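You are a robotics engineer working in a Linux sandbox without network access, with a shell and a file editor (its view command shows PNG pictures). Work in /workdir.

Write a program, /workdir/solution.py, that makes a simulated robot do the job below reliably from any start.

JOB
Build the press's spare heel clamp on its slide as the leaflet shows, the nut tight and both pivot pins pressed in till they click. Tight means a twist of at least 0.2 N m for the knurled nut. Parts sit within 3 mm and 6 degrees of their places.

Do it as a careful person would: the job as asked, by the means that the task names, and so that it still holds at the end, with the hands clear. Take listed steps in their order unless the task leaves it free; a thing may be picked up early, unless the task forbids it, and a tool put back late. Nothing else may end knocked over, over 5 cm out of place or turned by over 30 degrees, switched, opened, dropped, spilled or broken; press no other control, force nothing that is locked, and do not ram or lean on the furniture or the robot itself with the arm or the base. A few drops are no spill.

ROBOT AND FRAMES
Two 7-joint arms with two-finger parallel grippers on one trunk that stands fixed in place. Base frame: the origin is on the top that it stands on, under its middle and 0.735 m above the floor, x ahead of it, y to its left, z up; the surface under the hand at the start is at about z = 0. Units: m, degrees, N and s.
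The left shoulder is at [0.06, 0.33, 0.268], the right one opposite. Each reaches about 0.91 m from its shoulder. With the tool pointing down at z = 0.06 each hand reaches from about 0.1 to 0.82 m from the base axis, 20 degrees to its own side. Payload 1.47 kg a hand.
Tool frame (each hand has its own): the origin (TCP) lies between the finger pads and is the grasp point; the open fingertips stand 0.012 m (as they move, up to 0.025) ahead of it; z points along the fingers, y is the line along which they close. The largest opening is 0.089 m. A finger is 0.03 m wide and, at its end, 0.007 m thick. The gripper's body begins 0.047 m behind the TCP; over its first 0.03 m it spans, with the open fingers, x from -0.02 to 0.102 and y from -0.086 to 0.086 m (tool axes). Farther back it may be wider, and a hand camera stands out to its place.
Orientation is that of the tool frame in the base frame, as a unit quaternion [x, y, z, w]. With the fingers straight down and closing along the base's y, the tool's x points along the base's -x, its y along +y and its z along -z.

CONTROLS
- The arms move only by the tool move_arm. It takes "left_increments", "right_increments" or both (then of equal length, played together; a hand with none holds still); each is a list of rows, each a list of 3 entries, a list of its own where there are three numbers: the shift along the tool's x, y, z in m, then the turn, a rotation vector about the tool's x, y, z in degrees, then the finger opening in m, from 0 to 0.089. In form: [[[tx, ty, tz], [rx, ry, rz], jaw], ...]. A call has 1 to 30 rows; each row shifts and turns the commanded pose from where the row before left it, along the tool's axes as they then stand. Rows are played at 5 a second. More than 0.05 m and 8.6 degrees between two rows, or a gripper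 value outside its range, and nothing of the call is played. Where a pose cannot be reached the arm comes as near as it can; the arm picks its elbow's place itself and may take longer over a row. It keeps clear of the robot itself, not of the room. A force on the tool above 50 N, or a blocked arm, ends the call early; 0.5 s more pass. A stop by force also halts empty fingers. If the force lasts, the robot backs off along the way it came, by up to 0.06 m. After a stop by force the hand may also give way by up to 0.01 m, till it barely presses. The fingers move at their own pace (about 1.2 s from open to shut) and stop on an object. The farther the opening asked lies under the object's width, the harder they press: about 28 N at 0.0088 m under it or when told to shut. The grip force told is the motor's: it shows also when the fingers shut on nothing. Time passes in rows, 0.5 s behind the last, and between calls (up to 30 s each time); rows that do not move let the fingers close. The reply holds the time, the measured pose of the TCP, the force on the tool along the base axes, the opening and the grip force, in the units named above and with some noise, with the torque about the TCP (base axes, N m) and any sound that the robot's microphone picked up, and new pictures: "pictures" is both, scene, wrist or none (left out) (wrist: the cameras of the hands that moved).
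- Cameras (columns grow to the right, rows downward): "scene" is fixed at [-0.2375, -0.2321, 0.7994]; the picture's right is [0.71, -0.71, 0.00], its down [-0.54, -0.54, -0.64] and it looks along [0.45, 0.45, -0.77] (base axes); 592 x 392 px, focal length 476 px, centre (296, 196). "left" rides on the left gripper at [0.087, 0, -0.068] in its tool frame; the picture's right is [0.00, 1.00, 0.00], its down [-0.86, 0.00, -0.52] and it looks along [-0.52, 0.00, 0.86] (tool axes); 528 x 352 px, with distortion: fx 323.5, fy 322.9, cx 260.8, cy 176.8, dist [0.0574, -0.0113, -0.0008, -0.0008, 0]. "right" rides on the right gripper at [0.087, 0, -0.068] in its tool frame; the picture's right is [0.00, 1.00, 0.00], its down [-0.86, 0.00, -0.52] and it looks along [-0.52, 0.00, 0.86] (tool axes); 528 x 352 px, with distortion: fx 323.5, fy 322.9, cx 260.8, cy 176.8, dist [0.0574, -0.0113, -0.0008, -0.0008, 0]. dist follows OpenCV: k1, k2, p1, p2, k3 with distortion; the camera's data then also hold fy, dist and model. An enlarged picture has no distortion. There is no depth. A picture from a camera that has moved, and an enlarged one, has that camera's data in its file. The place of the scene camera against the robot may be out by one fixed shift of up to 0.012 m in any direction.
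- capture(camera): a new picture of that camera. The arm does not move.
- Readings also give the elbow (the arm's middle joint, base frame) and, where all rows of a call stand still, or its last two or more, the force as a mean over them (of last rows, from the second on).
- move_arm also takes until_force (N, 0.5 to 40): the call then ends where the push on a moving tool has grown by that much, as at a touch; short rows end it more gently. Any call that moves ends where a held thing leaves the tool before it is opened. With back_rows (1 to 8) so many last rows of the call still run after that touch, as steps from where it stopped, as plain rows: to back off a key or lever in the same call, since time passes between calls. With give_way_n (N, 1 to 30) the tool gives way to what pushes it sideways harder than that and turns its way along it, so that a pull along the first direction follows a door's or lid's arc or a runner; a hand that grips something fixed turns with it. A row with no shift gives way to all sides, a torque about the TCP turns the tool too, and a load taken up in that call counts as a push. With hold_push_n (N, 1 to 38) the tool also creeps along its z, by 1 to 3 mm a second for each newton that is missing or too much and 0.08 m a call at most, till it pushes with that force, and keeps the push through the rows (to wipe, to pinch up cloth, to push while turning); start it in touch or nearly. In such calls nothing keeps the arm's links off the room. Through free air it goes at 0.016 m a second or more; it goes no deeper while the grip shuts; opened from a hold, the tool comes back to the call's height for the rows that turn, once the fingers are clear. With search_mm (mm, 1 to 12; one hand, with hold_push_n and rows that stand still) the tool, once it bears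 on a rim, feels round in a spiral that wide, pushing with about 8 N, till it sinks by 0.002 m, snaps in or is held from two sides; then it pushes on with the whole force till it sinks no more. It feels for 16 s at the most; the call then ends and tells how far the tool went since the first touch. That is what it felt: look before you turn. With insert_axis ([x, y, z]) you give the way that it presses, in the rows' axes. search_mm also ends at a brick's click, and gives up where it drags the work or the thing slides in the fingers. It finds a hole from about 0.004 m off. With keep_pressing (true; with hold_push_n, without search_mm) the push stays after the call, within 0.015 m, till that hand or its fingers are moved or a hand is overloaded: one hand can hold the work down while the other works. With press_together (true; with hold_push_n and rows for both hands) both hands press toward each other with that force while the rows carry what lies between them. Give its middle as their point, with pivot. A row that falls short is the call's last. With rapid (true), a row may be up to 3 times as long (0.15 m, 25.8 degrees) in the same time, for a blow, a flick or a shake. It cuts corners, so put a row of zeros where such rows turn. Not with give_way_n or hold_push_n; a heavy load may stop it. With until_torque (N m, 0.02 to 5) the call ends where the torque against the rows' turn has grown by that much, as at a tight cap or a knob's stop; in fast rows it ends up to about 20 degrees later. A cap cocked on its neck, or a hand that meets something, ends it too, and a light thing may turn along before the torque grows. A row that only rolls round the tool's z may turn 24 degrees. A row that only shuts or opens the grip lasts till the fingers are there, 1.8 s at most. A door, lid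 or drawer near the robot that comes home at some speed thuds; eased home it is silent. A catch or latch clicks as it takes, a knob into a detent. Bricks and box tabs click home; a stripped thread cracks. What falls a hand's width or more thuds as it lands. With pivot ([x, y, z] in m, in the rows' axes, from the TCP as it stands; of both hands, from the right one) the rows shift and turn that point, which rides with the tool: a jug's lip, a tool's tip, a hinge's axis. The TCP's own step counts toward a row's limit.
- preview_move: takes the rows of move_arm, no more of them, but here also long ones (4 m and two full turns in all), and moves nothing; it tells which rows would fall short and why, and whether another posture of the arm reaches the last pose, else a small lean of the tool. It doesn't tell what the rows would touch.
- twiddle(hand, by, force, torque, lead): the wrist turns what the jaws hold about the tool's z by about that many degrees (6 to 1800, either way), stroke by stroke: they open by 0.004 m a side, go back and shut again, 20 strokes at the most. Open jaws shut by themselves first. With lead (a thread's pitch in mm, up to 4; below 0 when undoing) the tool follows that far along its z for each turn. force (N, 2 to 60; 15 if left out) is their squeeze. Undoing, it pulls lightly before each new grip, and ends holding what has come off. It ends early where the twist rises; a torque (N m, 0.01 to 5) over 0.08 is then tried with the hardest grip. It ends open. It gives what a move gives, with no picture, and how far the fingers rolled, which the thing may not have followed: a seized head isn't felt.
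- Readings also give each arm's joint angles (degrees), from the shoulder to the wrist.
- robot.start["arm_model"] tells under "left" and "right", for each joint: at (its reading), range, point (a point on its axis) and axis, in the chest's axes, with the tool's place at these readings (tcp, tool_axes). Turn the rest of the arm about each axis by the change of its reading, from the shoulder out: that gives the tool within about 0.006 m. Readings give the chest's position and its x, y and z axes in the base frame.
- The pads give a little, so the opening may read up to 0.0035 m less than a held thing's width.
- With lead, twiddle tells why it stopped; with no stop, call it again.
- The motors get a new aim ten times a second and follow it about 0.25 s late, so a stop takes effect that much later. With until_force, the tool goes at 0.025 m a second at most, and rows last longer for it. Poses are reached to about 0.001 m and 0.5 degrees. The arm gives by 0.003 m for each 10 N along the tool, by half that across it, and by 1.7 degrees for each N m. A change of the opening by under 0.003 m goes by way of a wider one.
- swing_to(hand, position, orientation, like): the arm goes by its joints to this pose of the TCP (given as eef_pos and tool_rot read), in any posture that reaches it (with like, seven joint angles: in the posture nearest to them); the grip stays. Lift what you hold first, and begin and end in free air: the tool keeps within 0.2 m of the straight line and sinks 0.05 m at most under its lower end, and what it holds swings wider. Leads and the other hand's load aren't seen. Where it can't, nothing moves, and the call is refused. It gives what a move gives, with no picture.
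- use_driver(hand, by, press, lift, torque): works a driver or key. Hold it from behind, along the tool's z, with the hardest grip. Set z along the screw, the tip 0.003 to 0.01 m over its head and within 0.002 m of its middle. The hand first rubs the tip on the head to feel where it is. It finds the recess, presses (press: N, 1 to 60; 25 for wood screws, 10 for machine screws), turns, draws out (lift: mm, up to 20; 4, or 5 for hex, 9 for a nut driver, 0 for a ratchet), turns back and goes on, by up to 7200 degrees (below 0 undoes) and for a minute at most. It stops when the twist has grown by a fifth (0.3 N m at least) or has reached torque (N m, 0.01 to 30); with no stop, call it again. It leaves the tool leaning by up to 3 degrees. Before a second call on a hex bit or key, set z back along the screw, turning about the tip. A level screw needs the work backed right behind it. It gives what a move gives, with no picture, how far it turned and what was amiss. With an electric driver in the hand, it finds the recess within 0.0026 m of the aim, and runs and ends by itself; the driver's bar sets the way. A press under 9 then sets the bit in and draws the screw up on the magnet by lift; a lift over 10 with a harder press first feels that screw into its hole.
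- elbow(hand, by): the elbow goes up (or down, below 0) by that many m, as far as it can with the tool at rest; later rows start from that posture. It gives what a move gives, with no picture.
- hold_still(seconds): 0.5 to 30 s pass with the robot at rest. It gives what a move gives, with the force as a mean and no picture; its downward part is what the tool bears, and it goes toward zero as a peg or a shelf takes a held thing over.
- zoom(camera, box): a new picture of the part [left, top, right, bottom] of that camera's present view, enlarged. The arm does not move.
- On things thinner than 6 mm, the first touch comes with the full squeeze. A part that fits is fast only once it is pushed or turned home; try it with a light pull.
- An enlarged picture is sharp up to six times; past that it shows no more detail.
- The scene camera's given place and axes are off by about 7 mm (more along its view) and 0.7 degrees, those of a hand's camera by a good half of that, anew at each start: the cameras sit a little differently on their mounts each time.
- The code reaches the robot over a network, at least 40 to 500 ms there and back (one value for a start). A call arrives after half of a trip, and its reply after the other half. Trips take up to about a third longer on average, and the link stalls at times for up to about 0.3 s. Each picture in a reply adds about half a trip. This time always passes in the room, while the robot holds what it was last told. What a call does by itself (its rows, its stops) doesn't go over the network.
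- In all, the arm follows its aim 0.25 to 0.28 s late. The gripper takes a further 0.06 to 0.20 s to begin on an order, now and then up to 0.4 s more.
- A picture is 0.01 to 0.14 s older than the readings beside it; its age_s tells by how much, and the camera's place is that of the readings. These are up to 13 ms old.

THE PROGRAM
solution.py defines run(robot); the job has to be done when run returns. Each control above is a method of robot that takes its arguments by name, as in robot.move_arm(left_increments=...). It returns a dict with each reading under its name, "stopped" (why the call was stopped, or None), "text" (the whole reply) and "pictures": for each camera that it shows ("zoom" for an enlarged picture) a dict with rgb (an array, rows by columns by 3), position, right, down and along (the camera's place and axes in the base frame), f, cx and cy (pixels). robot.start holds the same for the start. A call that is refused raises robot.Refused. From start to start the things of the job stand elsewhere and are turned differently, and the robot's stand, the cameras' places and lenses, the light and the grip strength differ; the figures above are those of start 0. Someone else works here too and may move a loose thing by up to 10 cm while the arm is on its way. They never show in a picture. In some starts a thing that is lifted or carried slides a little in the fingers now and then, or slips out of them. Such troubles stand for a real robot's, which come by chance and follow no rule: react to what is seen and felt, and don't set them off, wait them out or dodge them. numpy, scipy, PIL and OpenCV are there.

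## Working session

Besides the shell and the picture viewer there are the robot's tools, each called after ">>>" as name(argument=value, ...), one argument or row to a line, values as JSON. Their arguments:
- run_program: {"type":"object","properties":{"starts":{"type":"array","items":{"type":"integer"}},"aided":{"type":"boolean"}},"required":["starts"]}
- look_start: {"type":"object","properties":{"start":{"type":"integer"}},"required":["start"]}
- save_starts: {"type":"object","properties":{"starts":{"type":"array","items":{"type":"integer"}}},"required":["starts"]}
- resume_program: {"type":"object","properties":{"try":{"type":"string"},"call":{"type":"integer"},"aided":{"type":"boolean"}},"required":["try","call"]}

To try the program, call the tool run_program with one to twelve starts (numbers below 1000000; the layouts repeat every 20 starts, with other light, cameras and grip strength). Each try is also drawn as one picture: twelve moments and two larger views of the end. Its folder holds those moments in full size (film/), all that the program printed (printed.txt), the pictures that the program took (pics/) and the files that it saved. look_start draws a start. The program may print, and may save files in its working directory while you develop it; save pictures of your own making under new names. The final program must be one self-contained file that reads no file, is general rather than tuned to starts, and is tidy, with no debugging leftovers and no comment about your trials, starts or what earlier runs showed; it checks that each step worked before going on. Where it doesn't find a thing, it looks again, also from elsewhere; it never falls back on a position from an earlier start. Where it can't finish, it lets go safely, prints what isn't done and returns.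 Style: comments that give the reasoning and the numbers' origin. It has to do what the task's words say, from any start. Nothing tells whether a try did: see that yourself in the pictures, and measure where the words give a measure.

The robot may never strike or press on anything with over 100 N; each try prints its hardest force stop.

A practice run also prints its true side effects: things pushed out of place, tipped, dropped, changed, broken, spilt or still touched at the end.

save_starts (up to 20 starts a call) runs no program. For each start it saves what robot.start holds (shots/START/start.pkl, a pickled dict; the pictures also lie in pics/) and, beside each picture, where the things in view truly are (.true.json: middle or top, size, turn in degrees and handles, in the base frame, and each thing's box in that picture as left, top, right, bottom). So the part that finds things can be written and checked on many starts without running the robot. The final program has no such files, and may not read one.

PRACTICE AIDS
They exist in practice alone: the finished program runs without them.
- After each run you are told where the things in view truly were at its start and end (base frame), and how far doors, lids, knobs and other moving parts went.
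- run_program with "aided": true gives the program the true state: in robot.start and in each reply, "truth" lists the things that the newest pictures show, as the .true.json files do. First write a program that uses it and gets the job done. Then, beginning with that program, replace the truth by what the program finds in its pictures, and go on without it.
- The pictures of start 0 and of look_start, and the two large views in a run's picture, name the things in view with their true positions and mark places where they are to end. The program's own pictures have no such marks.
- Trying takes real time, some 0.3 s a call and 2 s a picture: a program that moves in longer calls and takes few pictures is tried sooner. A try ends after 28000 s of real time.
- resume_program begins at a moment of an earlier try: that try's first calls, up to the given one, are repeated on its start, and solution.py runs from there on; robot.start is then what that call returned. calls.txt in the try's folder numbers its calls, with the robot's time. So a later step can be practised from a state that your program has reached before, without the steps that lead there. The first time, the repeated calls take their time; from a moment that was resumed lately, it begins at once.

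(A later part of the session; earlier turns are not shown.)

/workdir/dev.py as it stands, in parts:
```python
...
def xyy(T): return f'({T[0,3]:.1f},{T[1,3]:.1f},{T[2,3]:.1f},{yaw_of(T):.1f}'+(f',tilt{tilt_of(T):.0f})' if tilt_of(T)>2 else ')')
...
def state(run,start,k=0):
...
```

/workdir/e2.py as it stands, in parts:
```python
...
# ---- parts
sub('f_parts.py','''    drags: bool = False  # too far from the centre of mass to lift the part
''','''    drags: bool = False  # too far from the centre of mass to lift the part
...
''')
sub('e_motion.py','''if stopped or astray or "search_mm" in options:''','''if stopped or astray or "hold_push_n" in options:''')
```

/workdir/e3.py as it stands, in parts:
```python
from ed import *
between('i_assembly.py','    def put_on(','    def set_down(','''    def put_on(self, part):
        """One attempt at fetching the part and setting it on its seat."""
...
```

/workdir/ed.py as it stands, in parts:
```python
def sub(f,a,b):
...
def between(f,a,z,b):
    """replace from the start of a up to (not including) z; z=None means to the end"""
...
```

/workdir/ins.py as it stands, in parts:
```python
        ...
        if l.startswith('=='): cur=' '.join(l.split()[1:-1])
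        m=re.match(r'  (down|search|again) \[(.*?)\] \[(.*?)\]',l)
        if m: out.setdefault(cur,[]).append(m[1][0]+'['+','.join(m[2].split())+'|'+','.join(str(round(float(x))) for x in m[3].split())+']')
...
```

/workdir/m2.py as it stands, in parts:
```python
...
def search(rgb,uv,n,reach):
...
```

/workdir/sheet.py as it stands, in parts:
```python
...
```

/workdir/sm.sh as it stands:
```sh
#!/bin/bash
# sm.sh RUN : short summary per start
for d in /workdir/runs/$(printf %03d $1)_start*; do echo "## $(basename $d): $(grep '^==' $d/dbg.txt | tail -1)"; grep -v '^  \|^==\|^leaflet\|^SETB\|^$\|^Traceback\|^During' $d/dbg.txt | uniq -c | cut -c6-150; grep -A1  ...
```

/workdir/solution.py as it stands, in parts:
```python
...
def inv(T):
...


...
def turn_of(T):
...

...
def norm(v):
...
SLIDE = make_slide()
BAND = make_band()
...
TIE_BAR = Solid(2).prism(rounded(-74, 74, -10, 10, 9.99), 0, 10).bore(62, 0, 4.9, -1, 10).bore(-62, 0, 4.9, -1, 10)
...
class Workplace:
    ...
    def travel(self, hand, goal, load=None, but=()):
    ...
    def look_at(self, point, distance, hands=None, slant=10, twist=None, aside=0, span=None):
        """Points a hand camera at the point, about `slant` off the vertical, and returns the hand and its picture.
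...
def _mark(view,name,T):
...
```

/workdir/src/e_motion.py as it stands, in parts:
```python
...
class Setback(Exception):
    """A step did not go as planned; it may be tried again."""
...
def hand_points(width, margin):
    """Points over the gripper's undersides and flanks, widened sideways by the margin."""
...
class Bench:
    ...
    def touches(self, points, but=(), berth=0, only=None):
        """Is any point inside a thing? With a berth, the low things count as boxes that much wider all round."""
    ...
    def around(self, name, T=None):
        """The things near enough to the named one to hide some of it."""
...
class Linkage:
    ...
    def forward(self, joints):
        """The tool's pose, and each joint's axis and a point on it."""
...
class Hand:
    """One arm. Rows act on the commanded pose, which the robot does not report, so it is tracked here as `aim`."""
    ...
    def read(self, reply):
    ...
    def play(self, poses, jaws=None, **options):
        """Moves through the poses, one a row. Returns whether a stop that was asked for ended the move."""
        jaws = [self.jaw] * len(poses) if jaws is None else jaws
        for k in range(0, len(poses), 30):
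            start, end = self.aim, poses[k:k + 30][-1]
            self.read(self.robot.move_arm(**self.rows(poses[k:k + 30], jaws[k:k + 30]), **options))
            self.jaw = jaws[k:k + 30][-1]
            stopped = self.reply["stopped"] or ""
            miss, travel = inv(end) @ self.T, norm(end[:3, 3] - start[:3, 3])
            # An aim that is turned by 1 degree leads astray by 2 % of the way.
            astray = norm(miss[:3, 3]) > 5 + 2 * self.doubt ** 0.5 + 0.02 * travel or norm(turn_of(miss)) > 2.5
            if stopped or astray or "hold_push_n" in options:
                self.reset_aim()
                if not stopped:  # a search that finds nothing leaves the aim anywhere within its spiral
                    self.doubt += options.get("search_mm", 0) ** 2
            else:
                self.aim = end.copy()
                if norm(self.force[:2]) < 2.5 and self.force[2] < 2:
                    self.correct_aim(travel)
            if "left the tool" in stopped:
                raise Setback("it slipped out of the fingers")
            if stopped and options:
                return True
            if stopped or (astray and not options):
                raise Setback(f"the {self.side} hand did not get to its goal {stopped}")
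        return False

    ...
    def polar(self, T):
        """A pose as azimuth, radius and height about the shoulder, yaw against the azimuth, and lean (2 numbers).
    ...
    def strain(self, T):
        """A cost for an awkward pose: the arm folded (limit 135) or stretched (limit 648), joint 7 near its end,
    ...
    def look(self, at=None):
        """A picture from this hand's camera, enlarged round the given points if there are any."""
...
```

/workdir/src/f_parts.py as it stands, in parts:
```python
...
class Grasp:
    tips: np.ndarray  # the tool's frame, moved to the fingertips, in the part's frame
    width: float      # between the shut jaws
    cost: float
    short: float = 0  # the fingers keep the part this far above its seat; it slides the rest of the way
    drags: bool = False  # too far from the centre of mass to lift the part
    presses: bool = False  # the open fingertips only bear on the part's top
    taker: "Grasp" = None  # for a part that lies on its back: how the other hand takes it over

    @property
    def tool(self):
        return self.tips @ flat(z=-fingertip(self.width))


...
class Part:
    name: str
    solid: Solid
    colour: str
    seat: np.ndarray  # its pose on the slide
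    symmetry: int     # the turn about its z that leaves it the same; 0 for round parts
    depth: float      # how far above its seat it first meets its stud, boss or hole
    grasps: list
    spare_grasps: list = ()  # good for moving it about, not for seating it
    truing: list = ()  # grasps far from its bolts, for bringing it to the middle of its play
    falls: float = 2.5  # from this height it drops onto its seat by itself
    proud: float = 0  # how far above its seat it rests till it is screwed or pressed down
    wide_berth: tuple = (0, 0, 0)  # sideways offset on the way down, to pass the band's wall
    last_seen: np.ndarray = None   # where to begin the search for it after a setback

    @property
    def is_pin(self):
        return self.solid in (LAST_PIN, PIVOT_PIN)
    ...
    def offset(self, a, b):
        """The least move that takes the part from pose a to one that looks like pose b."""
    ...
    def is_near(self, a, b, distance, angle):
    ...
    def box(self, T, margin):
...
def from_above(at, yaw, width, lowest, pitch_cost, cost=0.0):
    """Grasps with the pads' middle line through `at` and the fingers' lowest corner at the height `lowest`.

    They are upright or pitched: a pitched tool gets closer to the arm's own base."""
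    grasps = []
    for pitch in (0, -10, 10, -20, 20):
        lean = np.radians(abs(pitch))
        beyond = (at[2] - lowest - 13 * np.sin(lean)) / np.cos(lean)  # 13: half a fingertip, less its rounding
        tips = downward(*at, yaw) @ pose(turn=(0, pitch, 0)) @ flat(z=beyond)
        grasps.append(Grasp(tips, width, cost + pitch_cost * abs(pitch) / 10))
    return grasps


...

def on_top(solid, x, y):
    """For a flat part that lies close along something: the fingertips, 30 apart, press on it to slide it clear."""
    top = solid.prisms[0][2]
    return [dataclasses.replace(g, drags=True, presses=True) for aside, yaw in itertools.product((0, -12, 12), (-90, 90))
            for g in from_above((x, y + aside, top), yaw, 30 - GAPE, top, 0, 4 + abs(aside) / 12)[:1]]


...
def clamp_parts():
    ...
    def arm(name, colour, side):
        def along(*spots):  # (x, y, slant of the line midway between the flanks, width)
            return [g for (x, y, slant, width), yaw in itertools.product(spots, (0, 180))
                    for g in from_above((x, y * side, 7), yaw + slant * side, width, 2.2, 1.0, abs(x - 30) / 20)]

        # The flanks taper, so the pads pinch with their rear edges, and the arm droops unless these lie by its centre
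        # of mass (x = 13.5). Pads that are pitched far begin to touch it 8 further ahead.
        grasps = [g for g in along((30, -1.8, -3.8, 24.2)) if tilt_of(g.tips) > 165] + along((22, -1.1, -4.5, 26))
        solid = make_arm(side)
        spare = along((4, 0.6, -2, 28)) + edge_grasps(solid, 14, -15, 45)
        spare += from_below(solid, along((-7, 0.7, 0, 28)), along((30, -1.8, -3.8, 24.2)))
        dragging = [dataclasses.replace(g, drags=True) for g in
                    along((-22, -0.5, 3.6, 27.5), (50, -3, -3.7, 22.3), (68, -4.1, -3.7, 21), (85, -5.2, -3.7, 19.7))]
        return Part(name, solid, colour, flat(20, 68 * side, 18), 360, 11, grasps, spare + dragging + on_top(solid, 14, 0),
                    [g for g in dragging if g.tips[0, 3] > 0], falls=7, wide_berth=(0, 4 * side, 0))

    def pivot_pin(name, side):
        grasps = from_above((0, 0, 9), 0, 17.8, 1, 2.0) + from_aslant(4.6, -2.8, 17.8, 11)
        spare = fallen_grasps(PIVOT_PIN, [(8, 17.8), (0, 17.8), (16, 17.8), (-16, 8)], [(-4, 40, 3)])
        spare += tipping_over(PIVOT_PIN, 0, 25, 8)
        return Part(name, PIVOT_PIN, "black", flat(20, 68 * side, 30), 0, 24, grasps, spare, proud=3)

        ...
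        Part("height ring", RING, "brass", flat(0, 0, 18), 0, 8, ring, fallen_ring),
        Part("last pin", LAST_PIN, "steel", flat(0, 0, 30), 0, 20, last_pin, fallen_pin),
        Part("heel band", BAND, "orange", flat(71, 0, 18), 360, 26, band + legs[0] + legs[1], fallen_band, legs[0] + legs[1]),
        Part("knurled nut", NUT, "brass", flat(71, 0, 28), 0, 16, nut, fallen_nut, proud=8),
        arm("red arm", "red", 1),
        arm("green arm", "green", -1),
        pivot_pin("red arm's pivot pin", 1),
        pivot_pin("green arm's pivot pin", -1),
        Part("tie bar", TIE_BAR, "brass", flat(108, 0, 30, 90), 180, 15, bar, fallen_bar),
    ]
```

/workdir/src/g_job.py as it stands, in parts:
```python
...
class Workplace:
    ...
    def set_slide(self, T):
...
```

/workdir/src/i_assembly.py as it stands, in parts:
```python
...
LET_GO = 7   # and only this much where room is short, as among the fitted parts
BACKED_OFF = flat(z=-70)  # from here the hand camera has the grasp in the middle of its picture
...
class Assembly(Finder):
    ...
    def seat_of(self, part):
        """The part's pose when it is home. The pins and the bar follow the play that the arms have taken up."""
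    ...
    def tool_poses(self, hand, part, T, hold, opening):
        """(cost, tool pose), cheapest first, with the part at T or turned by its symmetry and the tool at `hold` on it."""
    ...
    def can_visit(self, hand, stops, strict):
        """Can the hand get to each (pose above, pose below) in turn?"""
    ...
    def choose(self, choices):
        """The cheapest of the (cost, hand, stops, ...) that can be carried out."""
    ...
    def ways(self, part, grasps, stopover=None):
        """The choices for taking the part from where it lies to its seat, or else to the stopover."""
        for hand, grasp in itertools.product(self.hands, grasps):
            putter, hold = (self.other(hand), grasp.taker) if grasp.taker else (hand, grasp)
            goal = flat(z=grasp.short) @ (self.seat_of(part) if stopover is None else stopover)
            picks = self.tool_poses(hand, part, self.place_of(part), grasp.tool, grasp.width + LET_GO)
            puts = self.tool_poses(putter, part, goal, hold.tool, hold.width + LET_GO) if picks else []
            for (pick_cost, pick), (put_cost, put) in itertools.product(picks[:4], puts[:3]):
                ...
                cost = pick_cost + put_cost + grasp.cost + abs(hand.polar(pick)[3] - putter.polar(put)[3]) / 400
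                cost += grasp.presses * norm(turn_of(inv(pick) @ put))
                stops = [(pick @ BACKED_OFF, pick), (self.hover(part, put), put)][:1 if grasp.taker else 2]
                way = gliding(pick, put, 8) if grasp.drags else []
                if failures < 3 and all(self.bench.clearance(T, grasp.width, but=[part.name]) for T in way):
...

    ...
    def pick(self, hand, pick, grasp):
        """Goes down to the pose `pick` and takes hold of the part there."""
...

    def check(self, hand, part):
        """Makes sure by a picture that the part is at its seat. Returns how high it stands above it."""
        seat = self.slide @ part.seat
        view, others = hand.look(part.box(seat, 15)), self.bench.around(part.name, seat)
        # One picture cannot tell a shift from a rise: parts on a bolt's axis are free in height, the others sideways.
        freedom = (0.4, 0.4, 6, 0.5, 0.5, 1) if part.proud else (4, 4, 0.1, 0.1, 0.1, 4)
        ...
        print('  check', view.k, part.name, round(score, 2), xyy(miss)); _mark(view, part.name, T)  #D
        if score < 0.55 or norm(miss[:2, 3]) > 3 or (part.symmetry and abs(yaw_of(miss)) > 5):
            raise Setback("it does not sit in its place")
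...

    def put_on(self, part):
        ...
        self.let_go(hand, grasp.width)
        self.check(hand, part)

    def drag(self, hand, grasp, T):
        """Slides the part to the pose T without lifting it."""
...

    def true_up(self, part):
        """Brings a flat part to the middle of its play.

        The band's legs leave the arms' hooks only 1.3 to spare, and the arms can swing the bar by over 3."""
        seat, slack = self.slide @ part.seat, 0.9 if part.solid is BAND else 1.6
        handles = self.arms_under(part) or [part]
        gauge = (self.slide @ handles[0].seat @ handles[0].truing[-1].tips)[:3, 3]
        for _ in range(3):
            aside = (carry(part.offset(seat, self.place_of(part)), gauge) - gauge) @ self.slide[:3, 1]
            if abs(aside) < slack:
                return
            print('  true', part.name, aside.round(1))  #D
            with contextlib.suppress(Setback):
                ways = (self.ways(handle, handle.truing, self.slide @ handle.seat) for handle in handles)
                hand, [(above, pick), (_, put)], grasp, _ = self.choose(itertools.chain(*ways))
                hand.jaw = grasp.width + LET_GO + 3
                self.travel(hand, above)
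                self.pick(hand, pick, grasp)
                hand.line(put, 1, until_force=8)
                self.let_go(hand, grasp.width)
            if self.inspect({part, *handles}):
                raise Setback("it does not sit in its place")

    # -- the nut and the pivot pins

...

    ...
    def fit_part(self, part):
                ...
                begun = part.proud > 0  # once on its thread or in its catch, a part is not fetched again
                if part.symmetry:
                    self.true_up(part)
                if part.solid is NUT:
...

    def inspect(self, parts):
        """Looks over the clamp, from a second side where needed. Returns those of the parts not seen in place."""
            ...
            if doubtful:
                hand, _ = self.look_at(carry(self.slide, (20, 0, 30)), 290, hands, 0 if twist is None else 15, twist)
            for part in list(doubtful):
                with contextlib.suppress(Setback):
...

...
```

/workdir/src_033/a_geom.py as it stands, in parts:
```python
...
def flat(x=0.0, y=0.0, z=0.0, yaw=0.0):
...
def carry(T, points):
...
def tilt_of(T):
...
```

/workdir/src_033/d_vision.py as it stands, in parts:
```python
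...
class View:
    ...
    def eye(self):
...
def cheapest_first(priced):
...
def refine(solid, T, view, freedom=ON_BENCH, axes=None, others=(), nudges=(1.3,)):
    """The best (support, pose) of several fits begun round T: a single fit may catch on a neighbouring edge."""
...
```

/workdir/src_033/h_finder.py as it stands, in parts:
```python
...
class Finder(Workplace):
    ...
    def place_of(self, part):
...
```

>>> run_program(
  starts=[54,40,57,59],
)

```text
start 54: the program ran to its end; ended at 1014 s after 447 calls; force stops 0; side effects: none; picture: runs/034_start54/film.png
truly, at the start (base frame, m): height ring middle [0.221, -0.422, 0.006], turned -178.0 degrees; last pin middle [0.14, -0.467, 0.038], turned 160.0 degrees; heel band middle [0.235, 0.078, 0.018], turned -85.0 degrees; clamp arm middle [0.158, -0.111, 0.014], turned -87.0 degrees; clamp arm middle [0.346, -0.072, 0.014], turned -87.0 degrees; tie bar middle [0.328, -0.473, 0.005], turned -97.0 degrees; knurled nut middle [0.247, -0.501, 0.009], turned 162.0 degrees; pivot pin middle [0.157, -0.418, 0.024], turned 160.0 degrees; pivot pin middle [0.122, -0.516, 0.024], turned 160.0 degrees; brass tube middle [0.174, -0.74, 0.018], turned 180.0 degrees; brass tube middle [0.214, -0.74, 0.018], turned 180.0 degrees; tube rest middle [0.195, -0.74, 0.009], turned -90.0 degrees; cedar side wing middle [0.194, -0.921, 0.024], turned -43.0 degrees; cedar heel block middle [0.292, -0.606, 0.025], turned 4.0 degrees; cedar toe block middle [0.299, -0.899, 0.026], turned -168.0 degrees; pin block middle [0.14, -0.467, 0.014], turned -110.0 degrees
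truly, at the end (base frame, m): height ring middle [0.221, -0.265, 0.024], turned -129.0 degrees; last pin middle [0.22, -0.265, 0.04], turned -152.0 degrees; heel band middle [0.243, -0.264, 0.036], turned -91.0 degrees; clamp arm middle [0.259, -0.202, 0.032], turned -90.0 degrees; clamp arm middle [0.258, -0.327, 0.032], turned -90.0 degrees; tie bar middle [0.328, -0.473, 0.005], turned -97.0 degrees; knurled nut middle [0.291, -0.265, 0.037], turned -161.0 degrees; pivot pin middle [0.157, -0.418, 0.024], turned 160.0 degrees; pivot pin middle [0.122, -0.516, 0.024], turned 160.0 degrees; brass tube middle [0.174, -0.74, 0.018], turned 180.0 degrees; tube rest middle [0.195, -0.74, 0.009], turned -90.0 degrees; brass tube middle [0.214, -0.74, 0.018], turned 180.0 degrees

start 40: the program ran to its end; ended at 1104 s after 510 calls; force stops 0; side effects: none; picture: runs/034_start40/film.png
truly, at the start (base frame, m): height ring middle [0.233, -0.069, 0.006], turned 167.0 degrees; last pin middle [0.103, -0.1, 0.038], turned -165.0 degrees; heel band middle [0.219, 0.454, 0.018], turned -105.0 degrees; clamp arm middle [0.28, 0.231, 0.014], turned -98.0 degrees; clamp arm middle [0.273, 0.337, 0.014], turned -88.0 degrees; tie bar middle [0.315, -0.106, 0.005], turned -86.0 degrees; knurled nut middle [0.265, -0.141, 0.009], turned -143.0 degrees; pivot pin middle [0.089, -0.049, 0.024], turned -165.0 degrees; pivot pin middle [0.116, -0.15, 0.024], turned -165.0 degrees; heel clamp leaflet middle [0.537, 0.017, 0.133], turned -105.0 degrees; cedar heel block middle [0.292, -0.256, 0.025], turned 4.0 degrees
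truly, at the end (base frame, m): height ring middle [0.22, 0.086, 0.024], turned 175.0 degrees; last pin middle [0.22, 0.085, 0.04], turned -164.0 degrees; heel band middle [0.244, 0.085, 0.036], turned -90.0 degrees; clamp arm middle [0.259, 0.148, 0.032], turned -89.0 degrees; clamp arm middle [0.259, 0.022, 0.032], turned -90.0 degrees; tie bar middle [0.329, 0.085, 0.035], turned -90.0 degrees; knurled nut middle [0.291, 0.085, 0.037], turned 173.0 degrees; pivot pin middle [0.24, 0.153, 0.026], turned 117.0 degrees; pivot pin middle [0.24, 0.017, 0.026], turned -153.0 degrees; shoe tree leaflet middle [0.519, -0.47, 0.133], turned -90.0 degrees; cedar toe block middle [0.299, -0.549, 0.026], turned -168.0 degrees; cedar side wing middle [0.194, -0.571, 0.024], turned -43.0 degrees; brass tube middle [0.214, -0.39, 0.018], turned 180.0 degrees; tube rest middle [0.195, -0.39, 0.009], turned -90.0 degrees; brass tube middle [0.174, -0.39, 0.018], turned 180.0 degrees; cedar heel block middle [0.292, -0.256, 0.025], turned 4.0 degrees

start 57: the program ran to its end; ended at 881 s after 484 calls; force stops 0; side effects: none; picture: runs/034_start57/film.png
truly, at the start (base frame, m): height ring middle [0.267, -0.515, 0.006], turned 179.0 degrees; last pin middle [0.156, -0.596, 0.038], turned 151.0 degrees; heel band middle [0.15, -0.015, 0.018], turned -87.0 degrees; clamp arm middle [0.157, -0.216, 0.014], turned -96.0 degrees; clamp arm middle [0.142, -0.13, 0.014], turned -101.0 degrees; tie bar middle [0.319, -0.561, 0.005], turned -92.0 degrees; knurled nut middle [0.259, -0.582, 0.009], turned -160.0 degrees; pivot pin middle [0.181, -0.551, 0.024], turned 151.0 degrees; pivot pin middle [0.13, -0.642, 0.024], turned 151.0 degrees; brass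 tube middle [0.174, -0.84, 0.018], turned 180.0 degrees; pin block middle [0.156, -0.596, 0.014], turned -119.0 degrees; brass tube middle [0.214, -0.84, 0.018], turned 180.0 degrees; tube rest middle [0.195, -0.84, 0.009], turned -90.0 degrees; cedar heel block middle [0.292, -0.706, 0.025], turned 4.0 degrees
truly, at the end (base frame, m): height ring middle [0.22, -0.365, 0.024], turned -109.0 degrees; last pin middle [0.22, -0.365, 0.04], turned -149.0 degrees; heel band middle [0.243, -0.365, 0.036], turned -90.0 degrees; clamp arm middle [0.259, -0.302, 0.032], turned -90.0 degrees; clamp arm middle [0.259, -0.427, 0.032], turned -89.0 degrees; tie bar middle [0.329, -0.364, 0.035], turned -90.0 degrees; knurled nut middle [0.291, -0.365, 0.037], turned -127.0 degrees; pivot pin middle [0.24, -0.297, 0.027], turned -110.0 degrees; pivot pin middle [0.24, -0.433, 0.026], turned 156.0 degrees; brass tube middle [0.174, -0.84, 0.018], turned 180.0 degrees; pin block middle [0.156, -0.596, 0.014], turned -119.0 degrees; tube rest middle [0.195, -0.84, 0.009], turned -90.0 degrees; brass tube middle [0.214, -0.84, 0.018], turned 180.0 degrees; cedar heel block middle [0.292, -0.706, 0.025], turned 4.0 degrees

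start 59: the program ran to its end; ended at 986 s after 555 calls; force stops 0; side effects: none; picture: runs/034_start59/film.png
truly, at the start (base frame, m): height ring middle [0.405, -0.271, 0.006], turned -135.0 degrees; last pin middle [0.405, -0.378, 0.038], turned -130.0 degrees; heel band middle [0.066, 0.161, 0.018], turned -58.0 degrees; clamp arm middle [0.141, -0.103, 0.014], turned -37.0 degrees; clamp arm middle [0.17, 0.035, 0.014], turned -40.0 degrees; tie bar middle [0.495, -0.252, 0.005], turned -48.0 degrees; knurled nut middle [0.458, -0.338, 0.009], turned -156.0 degrees; pivot pin middle [0.366, -0.344, 0.024], turned -130.0 degrees; pivot pin middle [0.445, -0.412, 0.024], turned -130.0 degrees; heel clamp leaflet middle [0.57, -0.01, 0.133], turned -60.0 degrees; pin block middle [0.405, -0.378, 0.014], turned -40.0 degrees; brass tube middle [0.576, -0.541, 0.018], turned -135.0 degrees; cedar heel block middle [0.564, -0.364, 0.025], turned 49.0 degrees; brass tube middle [0.604, -0.513, 0.018], turned -135.0 degrees; tube rest middle [0.59, -0.527, 0.009], turned -45.0 degrees; cedar side wing middle [0.718, -0.656, 0.024], turned 2.0 degrees
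truly, at the end (base frame, m): height ring middle [0.272, -0.173, 0.024], turned -148.0 degrees; last pin middle [0.272, -0.173, 0.04], turned -127.0 degrees; heel band middle [0.289, -0.156, 0.036], turned -45.0 degrees; clamp arm middle [0.255, -0.101, 0.032], turned -44.0 degrees; clamp arm middle [0.343, -0.19, 0.032], turned -44.0 degrees; tie bar middle [0.347, -0.095, 0.035], turned -46.0 degrees; knurled nut middle [0.322, -0.123, 0.037], turned -142.0 degrees; pivot pin middle [0.238, -0.111, 0.026], turned -149.0 degrees; pivot pin middle [0.334, -0.207, 0.026], turned -128.0 degrees; heel clamp leaflet middle [0.57, -0.01, 0.133], turned -60.0 degrees
```

```bash
cd /workdir; ./sm.sh 34; python3 ins.py 34 "heel band" "red arm" "green arm" "tie bar"; for s in 54 40 57 59; do grep -h "stopover\|examine" runs/034_start$s/dbg.txt | head -8| cut -c1-130; done;  sed -n "/== red arm's/,\$p" runs/034_start54/dbg.txt | grep -v "sight\|check" | cut -c1-200 | head -30
```

```text
## 034_start40: == end 1084.2
 1 heel band: the left hand did not get to its goal 
 1 red arm: it lay awkwardly and had to be moved first
 1 green arm: it lay awkwardly and had to be moved first
 1 tie bar: it lay awkwardly and had to be moved first
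 1 The heel clamp is built.
## 034_start54: == red arm's pivot pin 616.8
 1 red arm: it lay awkwardly and had to be moved first
 1 green arm: it lay awkwardly and had to be moved first
 3 red arm's pivot pin: the fingers did not get down to it
 5 red arm's pivot pin: neither hand can get hold of it
 1 Stopped: the red arm's pivot pin could not be fitted.
 1 Not done: red arm's pivot pin, green arm's pivot pin, tie bar.
## 034_start57: == end 869.0
 1 green arm: it lay awkwardly and had to be moved first
 1 tie bar: it lay awkwardly and had to be moved first
 1 The heel clamp is built.
## 034_start59: == end 972.4
 1 height ring: the fingers did not shut on it
 1 red arm: it lay awkwardly and had to be moved first
 1 green arm: it lay awkwardly and had to be moved first
 1 tie bar: it lay awkwardly and had to be moved first
 1 tie bar: it does not sit in its place
 1 The heel clamp is built.
034:40 heel  d[-1.4,1.2,25.1|0,0,-1] s[-0.2,0.9,-1.4|-8,-11,8] T (0.3,-0.5,0.1,-0.2)
034:40 red a d[0.3,0.3,0.|0,0,-3] (-0.2,0.1,0.1,-0.5) T (-0.2,0.3,0.1,-0.5) T (0.0,0.5,0.1,0.2) T (0.0,0.2,0.1,-0.3)
034:40 green d[1.,0.2,-0.2|0,0,-4] (0.6,0.2,0.0,-0.9) T (0.3,-0.2,-0.0,-0.8) T (0.2,0.3,-0.1,-0.5)
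034:40 tie b d[-0.3,1.1,14.9|0,0,0] s[-0.7,-1.1,4.8|0,0,-1] d[0.7,0.2,14.4|0,0,-1] s[1.4,-0.8,4.9|0,-1,-2] d[0.9,-0.4,15.1|1,0,-2] s[1.4,0.8,-0.6|0,-1,-1] (0.7,-0.5,0.0,0.1) T (-0.0,-0.3,0.0,0.0)
034:54 heel  d[0.,0.4,12.4|-1,0,-1] a[-0.4,0.6,10.3|0,-1,-2] s[-1.2,-1.4,0.1|0,1,1] (-0.9,-0.3,-0.1,0.6) T (-0.3,0.4,-0.1,-0.3) T (-0.6,0.9,-0.1,-1.0) T (0.1,-0.0,-0.1,-1.0)
034:54 red a d[0.1,-0.,-0.3|1,1,-4] (0.3,0.1,-0.1,-0.3) T (0.6,1.2,-0.1,0.2) T (0.2,1.0,-0.1,-0.2) T (0.2,1.3,-0.1,0.2)
034:54 green d[0.4,-1.,-0.5|0,-1,-2] (0.8,-0.8,-0.1,-0.5) T (0.0,-0.1,-0.1,0.3)
034:57 heel  d[0.4,0.5,-0.6|0,0,-1] (0.1,0.8,-0.1,0.0) T (0.4,-0.7,-0.1,-0.1) T (-0.2,-0.2,-0.2,-0.2)
034:57 red a d[-0.1,-0.5,-0.1|0,0,-2] (-0.0,-0.5,-0.0,-0.2) T (-0.2,0.7,-0.1,0.5) T (-0.6,1.0,-0.1,0.3) T (0.9,0.7,-0.1,0.2)
034:57 green d[-0.2,0.1,0.1|0,0,-4] (-0.3,-0.1,-0.0,-0.2) T (-0.5,-0.3,-0.1,0.4)
034:57 tie b d[0.5,-0.4,0.1|-1,0,-1] (-1.0,-1.1,0.0,-0.0) T (0.8,-1.2,-0.0,0.1) T (1.9,-0.8,-0.0,0.4) T (1.6,-1.0,-0.0,-0.0)
034:59 heel  d[-0.1,-1.1,24.7|0,0,-1] s[1.4,0.4,0.7|-1,0,0] (-0.1,-0.4,0.2,0.2) T (-1.3,-0.8,0.1,-0.1) T (-0.9,-0.2,0.0,0.7) T (-0.4,0.0,0.1,0.1)
034:59 red a d[0.2,-0.2,-0.|0,0,-2] (-0.2,-0.1,0.1,-0.4) T (0.1,1.7,0.0,0.6) T (0.2,2.1,0.0,1.5) T (-0.3,1.2,0.0,0.7)
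034:59 green d[-0.5,-0.,0.3|0,1,-3] (-0.2,0.7,-0.0,-0.5)
034:59 tie b d[0.,-0.2,15.4|0,0,-2] s[-0.3,0.2,-0.1|-4,0,6] (3.1,-0.1,0.1,-1.0) T (3.6,-0.4,0.0,-1.0) (2.1,0.1,0.1,-1.0) T (3.1,0.2,0.1,-0.6) (1.5,0.4,0.1,-0.6) T (3.5,-0.2,0.1,-1.0) (2.2,0.1,0.1,-1.0)
  stopover (135.4,-104.2,0.0,3.8) (175.4,-104.3,0.0,3.8)
  examine 29 red arm 0.97 (170.5,-103.4,-0.0,2.9) (170.6,-103.8,-0.1,2.9)
  stopover (323.3,-76.2,0.0,3.4) (343.2,-110.9,0.0,3.4)
  examine 42 green arm 0.96 (342.0,-106.4,-0.0,4.2) (342.2,-106.1,-0.1,4.3)
  stopover (259.0,-474.7,24.0,-0.2) False
  stopover (259.2,-414.7,24.0,-0.2) False
  stopover (200.2,-114.5,24.0,-0.2) False
  stopover (260.2,-114.7,24.0,-0.2) False
  examine 21 heel band 0.91 (290.4,84.5,18.0,0.1) (289.6,84.6,18.1,-1.9)
  stopover (263.9,234.7,0.0,-9.0) (263.8,274.7,0.0,-9.0)
  examine 31 red arm 0.92 (266.3,270.7,-0.0,-13.3) (266.3,270.8,-0.1,-13.3)
  stopover (252.9,328.8,0.0,2.0) (287.5,348.9,0.0,2.0)
  examine 44 green arm 0.82 (276.7,344.3,-0.0,3.4) (276.8,344.4,-0.1,3.4)
  stopover (311.1,-104.8,0.0,94.1) (181.1,-105.1,0.0,94.1)
  examine 70 tie bar 0.94 (212.9,-100.1,-0.0,90.2) (213.1,-100.5,-0.9,90.1)
  stopover (136.5,-200.0,0.0,-5.6) (216.5,-200.1,0.0,-5.6)
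  stopover (136.5,-200.0,0.0,-5.6) (266.5,-200.2,0.0,-5.6)
  stopover (136.5,-200.0,0.0,-5.6) (176.5,-200.1,0.0,-5.6)
  stopover (136.5,-200.0,0.0,-5.6) (249.2,-135.1,0.0,-5.6)
  stopover (136.5,-200.0,0.0,-5.6) (205.9,-160.1,0.0,-5.6)
  stopover (136.5,-200.0,0.0,-5.6) (201.7,-87.5,0.0,-5.6)
  stopover (136.5,-200.0,0.0,-5.6) (136.7,-70.0,0.0,-5.6)
  stopover (136.5,-200.0,0.0,-5.6) (171.2,-180.0,0.0,-5.6)
  examine 11 height ring 0.8 (469.5,-288.0,0.0,-12.0) (469.6,-287.5,0.4,-12.1)
  stopover (127.0,-114.8,0.0,52.5) (155.3,-86.5,0.0,52.5)
  examine 39 red arm 0.86 (147.0,-92.2,-0.0,52.1) (147.0,-92.7,-0.2,52.0)
  stopover (165.1,16.8,0.0,49.7) (203.7,6.5,0.0,49.7)
  examine 52 green arm 0.87 (199.6,8.6,-0.0,47.8) (199.4,8.6,-0.1,47.8)
  stopover (493.7,-250.4,0.0,131.9) (465.4,-278.7,0.0,131.9)
  examine 74 tie bar 0.93 (467.6,-276.9,-0.0,135.2) (468.0,-276.7,-0.3,135.2)
  examine 82 tie bar 0.93 (349.1,-96.6,30.0,135.0) (346.6,-94.2,30.3,133.9)
== red arm's pivot pin 616.8
  STATE 8
  choose right 6.83 5.69 False [array([-41., 136.,  56., -23.,   4.,   9.]), array([ 37., 227.,  58.,  38.,  -6.,   8.])]
red arm's pivot pin: the fingers did not get down to it
SETBACK 638.0 [ 161.9 -415.5   28. ]
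  choose right 9.96 6.66 False [array([-43., 134.,  56., -23.,   4.,   9.]), array([ 37., 227.,  58.,  38.,  -6.,   8.])]
red arm's pivot pin: the fingers did not get down to it
SETBACK 667.7 [ 157.2 -417.8   28. ]
  choose right 12.78 6.79 False [array([-42., 134.,  56., -12.,   2.,  10.]), array([ 37., 227.,  58.,  38.,  -6.,   8.])]
red arm's pivot pin: the fingers did not get down to it
SETBACK 696.0 [ 156.7 -417.6   28. ]
  STATE 9
  stopover (259.0,-474.7,24.0,-0.2) False
  STATE 10
  stopover (259.2,-414.7,24.0,-0.2) False
  STATE 11
  stopover (200.2,-114.5,24.0,-0.2) False
  STATE 12
  stopover (260.2,-114.7,24.0,-0.2) False
  STATE 13
  stopover (320.2,-114.9,24.0,-0.2) False
  STATE 14
  stopover (200.4,-54.5,24.0,-0.2) False
  STATE 15
  stopover (260.4,-54.7,24.0,-0.2) False
  STATE 16
  stopover (320.4,-54.9,24.0,-0.2) False
  STATE 17
  stopover (259.0,-474.7,24.0,-0.2) False
  STATE 18
```

```bash
cd /workdir && cat > t1.py <<'E'
from dev import *
Hand.reaches=lambda s,g:True
w,d=state(34,54,9); w.set_slide(w.slide)
part=w.parts[6]; T=w.place_of(part); h=w.hands[1]
print(xyy(T),xyy(w.bench.things['pin block'][1]))
for i,g in enumerate(part.grasps):
    rows=[]
    for spin in range(0,360,15):
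        tool=T@flat(yaw=spin)@g.tool
        pts=carry(tool,hand_points(g.width+LET_GO,1.5))
        rows.append((h.strain(tool),int(h.polar(tool)[3]),[n for n in w.bench.things if n!=part.name and w.bench.touches(pts,only=[n])],tool))
    rows=cheapest_first(rows)
    def vis(tool): return [int(w.can_visit(h,[(tool@BACKED_OFF,tool)],s)) for s in (1,0)]
    print(i,round(180-tilt_of(g.tips)),[(round(float(c),1),t,n,vis(tool)) for c,t,n,tool in rows[:5]], 'puts',[round(float(c),1) for c,_ in w.tool_poses(h,part,flat(z=g.short)@w.seat_of(part),g.tool,g.width+LET_GO)])
E
python3 t1.py; grep -h "cal " runs/034_start*/dbg.txt; sed -n '/== tie bar/,$p' runs/034_start59/dbg.txt | grep "choose\|true\|check" | cut -c1-150; grep -B3 -A3 "search_mm" runs/034_start40/trace.txt | awk -F' t' '$2+0>100 && $2+0<175' | cut -c1-300
```

```text
(157.0,-417.8,28.0,73.4) (139.4,-466.8,0.0,70.3)
0 0 [(5.7, -4, [], [0, 0]), (5.8, 10, [], [0, 0]), (5.8, -19, [], [0, 0]), (5.8, 25, ['right base'], [0, 0]), (5.8, -34, ['right base'], [0, 0])] puts [0.6, 0.6, 0.9, 1.0, 2.7, 2.7]
1 10 [(2.6, -4, [], [0, 0]), (2.6, 10, [], [0, 0]), (2.8, -18, [], [0, 1]), (2.9, 24, [], [0, 0]), (3.1, -33, [], [0, 1])] puts [0.6, 0.7, 1.4, 1.5, 2.7, 2.9]
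2 10 [(4.0, -125, ['right base'], [0, 0]), (4.3, 116, ['right base'], [0, 0]), (4.3, 131, ['right base'], [0, 1]), (4.5, -110, ['right base'], [0, 0]), (4.8, -140, ['right base'], [0, 0])] puts [1.1, 1.6, 1.6, 2.0, 2.3, 2.9]
3 20 [(0.0, -4, ['pin block'], [1, 1]), (0.0, 10, ['pin block'], [1, 1]), (0.0, -18, ['pin block'], [1, 1]), (0.1, 24, ['pin block'], [1, 1]), (0.2, -32, ['pin block'], [1, 1])] puts [0.8, 1.0, 3.4]
4 20 [(1.7, -126, ['pin block'], [0, 0]), (1.8, 132, ['pin block'], [0, 1]), (2.1, 118, ['pin block'], [0, 1]), (2.1, -141, ['pin block'], [1, 1]), (2.4, 147, ['right base', 'pin block'], [1, 1])] puts [1.2, 2.8, 3.2]
5 30 [(0.0, -3, ['pin block'], [1, 1]), (0.0, 9, ['pin block'], [1, 1]), (0.0, -17, ['pin block'], [1, 1]), (0.1, 22, ['pin block'], [1, 1]), (0.1, -30, ['pin block'], [1, 1])] puts [0.7, 3.0, 3.0, 3.0, 3.0, 3.0]
  cal left (219.6,85.4,0.0,-0.1) [ 4.3  1.5 -7.7] [ 0.4 -0.4 -0.3]
  cal right (219.4,84.4,0.0,0.1) [0.3 1.2 0.9] [-0.   0.2 -0.3]
  cal right (219.7,-264.6,0.0,-0.2) [  1.4  -3.8 -13.3] [-0.1 -0.2  0.3]
  cal right (219.6,-364.8,0.0,-0.1) [-0.  -4.4  5.5] [-0.2 -0.2  0.4]
  cal right (272.0,-172.9,0.0,45.0) [-0.9 -0.3  5.3] [-0.  -0.3 -0.2]
  cal left (272.7,-173.0,0.0,45.0) [ 1.4 -0.5  3.2] [ 0.1 -0.1 -0.2]
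  check 70 red arm 0.97 (-0.7,-0.6,-0.0,-0.3)
  check 71 green arm 0.95 (-0.7,0.4,-0.0,1.0)
  choose right 5.01 5.01 True [array([ 10., 441.,  35.,  32.,   0.,   0.]), array([  7., 409.,  35.,  35.,   0.,   0.])]
  check 77 red arm 0.94 (-0.6,1.0,0.0,-0.3)
  check 78 green arm 0.88 (-0.5,1.8,-0.1,0.9)
  choose right 2.47 2.47 True [array([  5., 427.,  27., -50.,   0.,   0.]), array([ 36., 374.,  57., -81.,   0.,   0.])]
  check 81 tie bar 0.93 (3.1,-0.1,0.1,-1.0)
  true tie bar 3.5
  choose right 1.71 1.71 True [array([ 50., 332.,  45.,  -9.,   0.,  -0.]), array([ 49., 332.,  45.,  -8.,   0.,   0.])]
  check 85 green arm 0.84 (-0.4,1.9,-0.0,1.5)
  check 86 red arm 0.97 (0.3,1.7,-0.0,0.9)
  check 87 tie bar 0.94 (3.6,-0.4,0.0,-1.0)
  check 89 tie bar 0.92 (2.1,0.1,0.1,-1.0)
  true tie bar 2.1
  choose right 1.71 1.71 True [array([ 50., 333.,  45.,  -8.,   0.,   0.]), array([ 49., 332.,  45.,  -8.,   0.,   0.])]
  check 91 green arm 0.86 (-0.5,1.7,-0.1,1.3)
  check 92 red arm 0.95 (-0.7,1.4,-0.0,0.7)
  check 93 tie bar 0.94 (3.1,0.2,0.1,-0.6)
  check 95 tie bar 0.92 (1.5,0.4,0.1,-0.6)
  true tie bar 1.6
  choose right 1.71 1.71 True [array([ 50., 332.,  45.,  -8.,  -0.,   0.]), array([ 49., 332.,  45.,  -8.,   0.,   0.])]
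  check 97 green arm 0.88 (-0.6,1.8,-0.1,1.3)
  check 98 red arm 0.96 (0.1,2.1,0.0,1.4)
  check 99 tie bar 0.94 (3.5,-0.2,0.1,-1.0)
  check 101 tie bar 0.92 (2.2,0.1,0.1,-1.0)
  check 103 height ring 1.0 (-1.2,0.2,0.0,-0.7)
  check 104 last pin 1.0 (-0.7,0.1,-0.0,0.1)
  check 105 heel band 0.99 (-0.2,0.2,0.0,0.1)
  check 106 knurled nut 0.99 (-0.9,-0.1,1.4,-0.0)
  check 107 red arm 0.99 (-0.3,0.2,-0.1,1.4)
  check 108 green arm 0.96 (-1.1,-0.0,-0.0,1.3)
  check 109 red arm's pivot pin 0.98 (-0.8,0.1,-1.2,0.0)
  check 110 green arm's pivot pin 0.99 (-0.8,-0.4,-1.9,0.0)
  check 111 tie bar 0.95 (1.7,0.3,0.1,-0.9)
```

```bash
cd /workdir && grep -B1 -A1 "did not get to" runs/034_start40/dbg.txt | cut -c1-250; t=$(grep -A1 "did not get to" runs/034_start40/dbg.txt | tail -1 | awk '{print $2}'); awk -F' t' -v t=$t '$2+0>t-25 && $2+0<t+3' runs/034_start40/trace.txt | cut -c1-330; sed -n '/^def fit(/,/^def best_first/p' src/d_vision.py
```

```text
  search [-0.2  0.9 -1.4] [ -7.5 -10.7   8.2] : [0.0002, 0.0002, -0.0009]
heel band: the left hand did not get to its goal 
SETBACK 208.3 [259.3 102.2  60.4]
98 t184.8 l play<line<insert {'until_force': 5} p[258.1 102.5  86.9] F[0.2, -0.5, -0.8] M[0.04, -0.02, 0.02] w14.1 q[ 50 -18  -1 161   0  37 -12] stopped in row 5 (left hand): the force on the tool changed by as much as was asked
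99 t204.3 l play<insert<_insert2 {'hold_push_n': 10, 'search_mm': 3} p[259.3 102.2  60.4] F[-7.5, -10.7, 8.2] M[-0.32, 0.2, -0.26] w14.1 q[ 48 -12   0 163   1  30 -12] the left tool went since the first touch: [0.0002, 0.0002, -0.0009]
100 t206.4 l play<grip<let_go  p[259.3 102.1  60.4] F[0.2, 0.4, 0.3] M[0.0, -0.02, 0.0] w20.3 q[ 48 -12   0 163   1  30 -12] 
101 t208.3 l play<line<let_go  p[259.7 108.2  75.1] F[-1.2, -2.0, -0.8] M[-0.08, 0.01, 0.03] w20.8 q[ 48 -16   0 162   1  34 -11] 
def fit(solid, T, views, reaches, freedom=ON_BENCH, axes=None, others=(), mount=False, anchor=None):
    """Moves the pose T till the solid's edges lie on those of the pictures (robust Gauss-Newton).

    The steps are taken in the frame `axes`, and `freedom` counts from `anchor`. With `mount`, the camera's place on
    the hand is fitted as well and the views are updated."""
    anchor = T if anchor is None else anchor
    axes = pose(carry(anchor, solid.points.mean(0))) if axes is None else axes
    first, cameras = inv(axes) @ anchor, [view.camera for view in views]
    stiffness = 1 / np.array(tuple(freedom) + (MOUNT_FREEDOM if mount else ())) ** 2
    start = inv(axes) @ T @ inv(first)
    state = np.r_[start[:3, 3], turn_of(start), np.zeros(len(stiffness) - 6)]

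    def placed(x):
        return axes @ pose(x[:3], x[3:6]) @ first

    def camera_of(x, k):
        return cameras[k] @ pose(x[6:9], x[9:]) if mount else cameras[k]

    for reach in reaches:
        rows, misses, weights = [], [], []
        for k, view in enumerate(views):
            found = match_edges(solid, placed(state), view, reach, others)
            if found is None:
                continue
            moved = [view.project(carry(placed(x), found.points), camera_of(x, k)) for x in state + 0.01 * np.eye(len(state))]
            rows.append(((np.array(moved) - found.pixels) * found.normals).sum(2).T / (0.01 * found.scale))
            misses.append(found.offsets / found.scale)
            weights.append(np.minimum(found.contrast / 40, 1))
        if not rows:
            break
        rows, misses, weights = np.vstack(rows), np.concatenate(misses), np.concatenate(weights)
        step = np.zeros(len(state))
        for spread in reach * np.linspace(1, 0.3, 5):
            # Neighbouring samples err alike, so each counts as no better than about half the reach.
            w = weights / (1 + ((misses - rows @ step) / spread) ** 2) ** 2 / (0.5 * reach) ** 2
            step = np.linalg.solve(rows.T @ (rows * w[:, None]) + np.diag(stiffness), rows.T @ (w * misses) - stiffness * state)
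        state += step
        for k, view in enumerate(views):
            view.camera = camera_of(state, k)
    return placed(state)


MOUNT_FREEDOM = (4, 4, 4, 0.5, 0.5, 0.5)  # the stated error of a hand camera


def best_first(scored):
```

```bash
cd /workdir && sed -n '/== heel band/,/== knurled/p' runs/034_start40/dbg.txt | head -8 | cut -c1-200; cat > t1.py <<'E'
from dev import *
import re
w,d=state(34,40,0)
# misses of the first plain move after a search that did not report a stop
for f in sorted(glob.glob('runs/0[23][0-9]_start*/trace.txt')):
    L=open(f).read().split('\n')
    for i,l in enumerate(L[:-3]):
        if 'search_mm' in l and 'stopped' not in l and 'grip<let_go' in L[i+1] and 'line<let_go' in L[i+2]:
            g=lambda l,k:np.array(re.search(' '+k+r'\[(.*?)\]',l)[1].replace(',',' ').split(),float)
            h=w.hands[l.split()[2]=='r']
            T=h.linkage.forward(g(L[i+1],'q'))[0]
            print(f[5:-10],'F',g(l,'F'),'release',g(L[i+1],'p')-g(l,'p'),'miss',(g(L[i+2],'p')-g(L[i+1],'p')+20*T[:3,2]).round(1), round(180-tilt_of(T)))
E
python3 t1.py | tail -32
```

```text
== heel band 152.7
  STATE 2
  choose left 2.23 2.23 True [array([  37.,  224.,   43., -112.,    0.,    0.]), array([-49., 303.,  61., -11.,   0.,   0.])]
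  sight 19 heel band 0.79 (264.5,441.9,0.0,-15.2)
  grip 172.3 14.1 28.1 miss [ 0.7  0.  -0. ] [ 0.2  0.4 -0.8]
  held 20 0.84 [0.2 0.2 0.8] [ 0.7  0.1 -0.1] 14.1
  down [-1.4  1.2 25.1] [ 0.2 -0.5 -0.8]
  search [-0.2  0.9 -1.4] [ -7.5 -10.7   8.2] : [0.0002, 0.0002, -0.0009]
026_start12 F [-1.8 -1.5  7.5] release [ 0.   0.  -0.1] miss [ 0.   1.6 -2.6] 0
026_start8 F [-1.9  7.2  4. ] release [-0.1 -0.1  0. ] miss [-0.1 -0.9 -2.1] 0
026_start9 F [ 8.1 -3.   3.4] release [ 0.   0.  -0.1] miss [-4.6  4.  -4. ] 2
033_start41 F [ 3.1  1.6 -0.3] release [-1.4  0.   0.5] miss [-0.4 -0.9 -0.1] 0
033_start41 F [-1.5 -6.9  5.8] release [-0.1  0.3  0. ] miss [ 1.   4.3 -4. ] 1
033_start54 F [-2.1  5.8  3. ] release [-0.1 -0.1  0. ] miss [-0.7 -1.4 -2.7] 0
034_start40 F [ -7.5 -10.7   8.2] release [ 0.  -0.1  0. ] miss [ 0.   6.2 -5.3] 1
034_start59 F [-4.5 -0.5  5.7] release [ 0.  -0.1  0. ] miss [ 2.   0.4 -3.4] 1
```

```bash
cd /workdir && cat > e4.py <<'E'
from ed import *
sub('e_motion.py','''                if not stopped:  # a search that finds nothing leaves the aim anywhere within its spiral
''','''                if not stopped:  # a search that runs out leaves the aim on its spiral, and the arm sprung by 0.4 a newton
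                    self.aim[:3, 3] -= 0.4 * self.force
''')
sub('f_parts.py','lowest - 13 * np.sin(lean)) / np.cos(lean)  # 13:','lowest - 14.5 * np.sin(lean)) / np.cos(lean)  # 14.5:')
between('i_assembly.py','    def true_up(','    # -- the nut and the pivot pins','''    def true_up(self, part):
        """Brings a flat part to the middle of its play.

        The band's legs leave the arms' hooks only 1.3 to spare, and the arms can swing the bar by over 3."""
        for goes_left in (3, 2, 1, 0):
            if self.inspect([part]):
                break
            now = self.place_of(part)
            seat = part.offset(now, self.slide @ part.seat) @ now
            aside = ((now - seat) @ part.truing[-1].tips)[:3, 3] @ self.slide[:3, 1]
            if abs(aside) < (0.9 if part.solid is BAND else 1.5) or (not goes_left and part.is_near(now, seat, 2.7, 5)):
                return
            print('  true', part.name, aside.round(1))  #D
            with contextlib.suppress(Setback):
                hand, [(above, pick), _], grasp, _ = self.choose(self.ways(part, part.truing, seat))
                hand.jaw = grasp.width + LET_GO
                self.travel(hand, above)
                self.pick(hand, pick, grasp)
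                self.drag(hand, grasp, seat)
        raise Setback("it does not sit in its place")

''')
sub('i_assembly.py','''    def check(self, hand, part):
        """Makes sure by a picture that the part is at its seat. Returns how high it stands above it."""
        seat = self.slide @ part.seat
        view, others = hand.look(part.box(seat, 15)), self.bench.around(part.name, seat)
''','''    def check(self, hand, part, camera_shift=np.eye(4)):
        """Makes sure by a picture that the part is at its seat, but for its play. Returns how high it stands above it."""
        seat = self.slide @ part.seat
        view, others = hand.look(part.box(seat, 15)), self.bench.around(part.name, seat)
        view.camera = camera_shift @ view.camera
''')
sub('i_assembly.py','norm(miss[:2, 3]) > 3 or (part.symmetry','norm(miss[:2, 3]) > (5 if part.truing else 3) or (part.symmetry')
sub('i_assembly.py','''                hand, _ = self.look_at(carry(self.slide, (20, 0, 30)), 290, hands, 0 if twist is None else 15, twist)
''','''                hand, view = self.look_at(carry(self.slide, (20, 0, 30)), 290, hands, 15 * bool(twist), twist, span=125)
                # Measured against the slide in the same view, the parts' places are free of the arm's own errors.
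                _, slide = refine(SLIDE, self.slide, view, (3, 3, 1, 0.1, 0.1, 1), others=self.bench.around("slide"))
                print('  slide', view.k, round(_, 2), xyy(inv(self.slide) @ slide)); _mark(view, 'slide', slide)  #D
''')
sub('i_assembly.py','''                    self.check(hand, part)
                    doubtful''','''                    self.check(hand, part, self.slide @ inv(slide))
                    doubtful''')
sub('i_assembly.py','''                if part.symmetry:
                    self.true_up''','''                if part.truing:
                    self.true_up''')
sub('f_parts.py','''15, bar, fallen_bar),''','''15, bar, fallen_bar, bar),''')
sub('f_parts.py','''# grasps far from its bolts, for bringing it''','''# grasps for bringing it''')
sub('i_assembly.py','''                cost += grasp.presses * norm(turn_of(inv(pick) @ put))
''','''                cost += (grasp.drags and part.solid is TIE_BAR) * norm(turn_of(inv(pick) @ put))  # not end for end
''')
sub('f_parts.py','''def on_top(''','''def dragging(grasps):
    return [dataclasses.replace(grasp, drags=True) for grasp in grasps]


def on_top(''')
between('f_parts.py','''        dragging = [dataclasses.replace''','''    def pivot_pin(''','''        tail = dragging(along((50, -3, -3.7, 22.3), (68, -4.1, -3.7, 21), (85, -5.2, -3.7, 19.7)))
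        spare += dragging(along((-22, -0.5, 3.6, 27.5))) + tail + on_top(solid, 14, 0)
        return Part(name, solid, colour, flat(20, 68 * side, 18), 360, 11, grasps, spare, tail, falls=7,
                    wide_berth=(0, 4 * side, 0))

''')
sub('f_parts.py','''15, bar, fallen_bar, bar),''','''15, bar, fallen_bar, dragging(bar)),''')
sub('f_parts.py','''    drags: bool = False  # too far from the centre of mass to lift the part''','''    drags: bool = False  # for sliding the part, not for lifting it''')
E
python3 e4.py; sed -n '1,60p' src/d_vision.py; ./build.sh dev; sed -i 's/(0.9 if part.solid is BAND else 1.5)/(0.9 if part.solid is BAND else 1.5)*(goes_left<3)/' solution.py
```

```text
# ---------------------------------------------------------------- seeing

# Hue range (degrees), saturation range and brightness range (bench = 1) once the bench is balanced to BENCH_TINT.
BENCH_TINT = np.array([1.0, 0.93, 0.79], np.float32)
COLOURS = {
    "red": [((-25, 11), (0.36, 1), (0.12, 9))],
    "orange": [((10, 33), (0.62, 1), (0.12, 9))],
    "brass": [((29, 75), (0.48, 1), (0.2, 9)),
              ((35, 90), (0.25, 1), (1.15, 9)), ((0, 360), (0, 1), (1.33, 9))],  # where it glints
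    "wood": [((20, 44), (0.36, 0.8), (0.25, 9))],
    "green": [((85, 175), (0.25, 1), (0.08, 9))],
    "slate": [((170, 280), (0.04, 0.6), (0.12, 0.95)), ((0, 360), (0, 0.1), (0.12, 0.6))],
    "black": [((0, 360), (0, 1), (0, 0.48))],
    "steel": [((0, 360), (0, 0.12), (0.3, 9))],
}


class View:
    """One undistorted picture with its camera; for a hand camera also the tool's pose and the fingers' mask."""

    def __init__(self, picture, mount_error=None, tool=None, width=None):
        self.rgb = np.ascontiguousarray(picture["rgb"])
        self.size = np.array(self.rgb.shape[1::-1])
        self.f, self.centre = picture["f"], np.array([picture["cx"], picture["cy"]])
        self.stated = pose(1000 * np.array(picture["position"]))
        self.stated[:3, :3] = Rotation.from_matrix(np.c_[picture["right"], picture["down"], picture["along"]]).as_matrix()
        self.calibrated = mount_error is not None
        self.camera = self.stated @ mount_error if self.calibrated else self.stated
        self.tool = tool
        self.tones = 16 * np.sqrt(self.rgb.astype(np.float32) + 4)  # the root lifts edges between dark faces
        self.fingers = np.zeros(self.rgb.shape[:2], np.uint8)
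        for x0, x1, y0, y1, z0, z1 in [] if tool is None else hand_boxes(width)[:6]:
            corners = list(itertools.product((x0 - 1, x1 + 1), (y0 - 0.7, y1 + 0.7), (z0, z1 + 1)))
            cv2.fillConvexPoly(self.fingers, cv2.convexHull(self.project(carry(tool, corners)).astype(np.int32)), 1)
        self._hsv = None

    @property
    def eye(self):
        return self.camera[:3, 3]

    def project(self, points, camera=None):
        camera = self.camera if camera is None else camera
        local = (np.asarray(points, float) - camera[:3, 3]) @ camera[:3, :3]
        return local[..., :2] / np.maximum(local[..., 2:], 1) * self.f + self.centre

    def on_level(self, pixel, z):
        """Where the pixel's ray meets the height z (far off if it does not point down)."""
        ray = self.camera[:3, :3] @ np.r_[(np.asarray(pixel) - self.centre) / self.f, 1]
        return self.eye + ray * (z - self.eye[2]) / min(ray[2], -0.01)

    def scale(self, point):
        """Pixels per mm at a point."""
        return self.f / max((point - self.eye) @ self.camera[:3, 2], 1)

    def shows(self, pixels):
        cell = np.clip(pixels, 0, self.size - 1).astype(int)
        return ((pixels > 2) & (pixels < self.size - 2)).all(-1) & (self.fingers[cell[..., 1], cell[..., 0]] == 0)

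    def mask(self, colour):
        if self._hsv is None:
```

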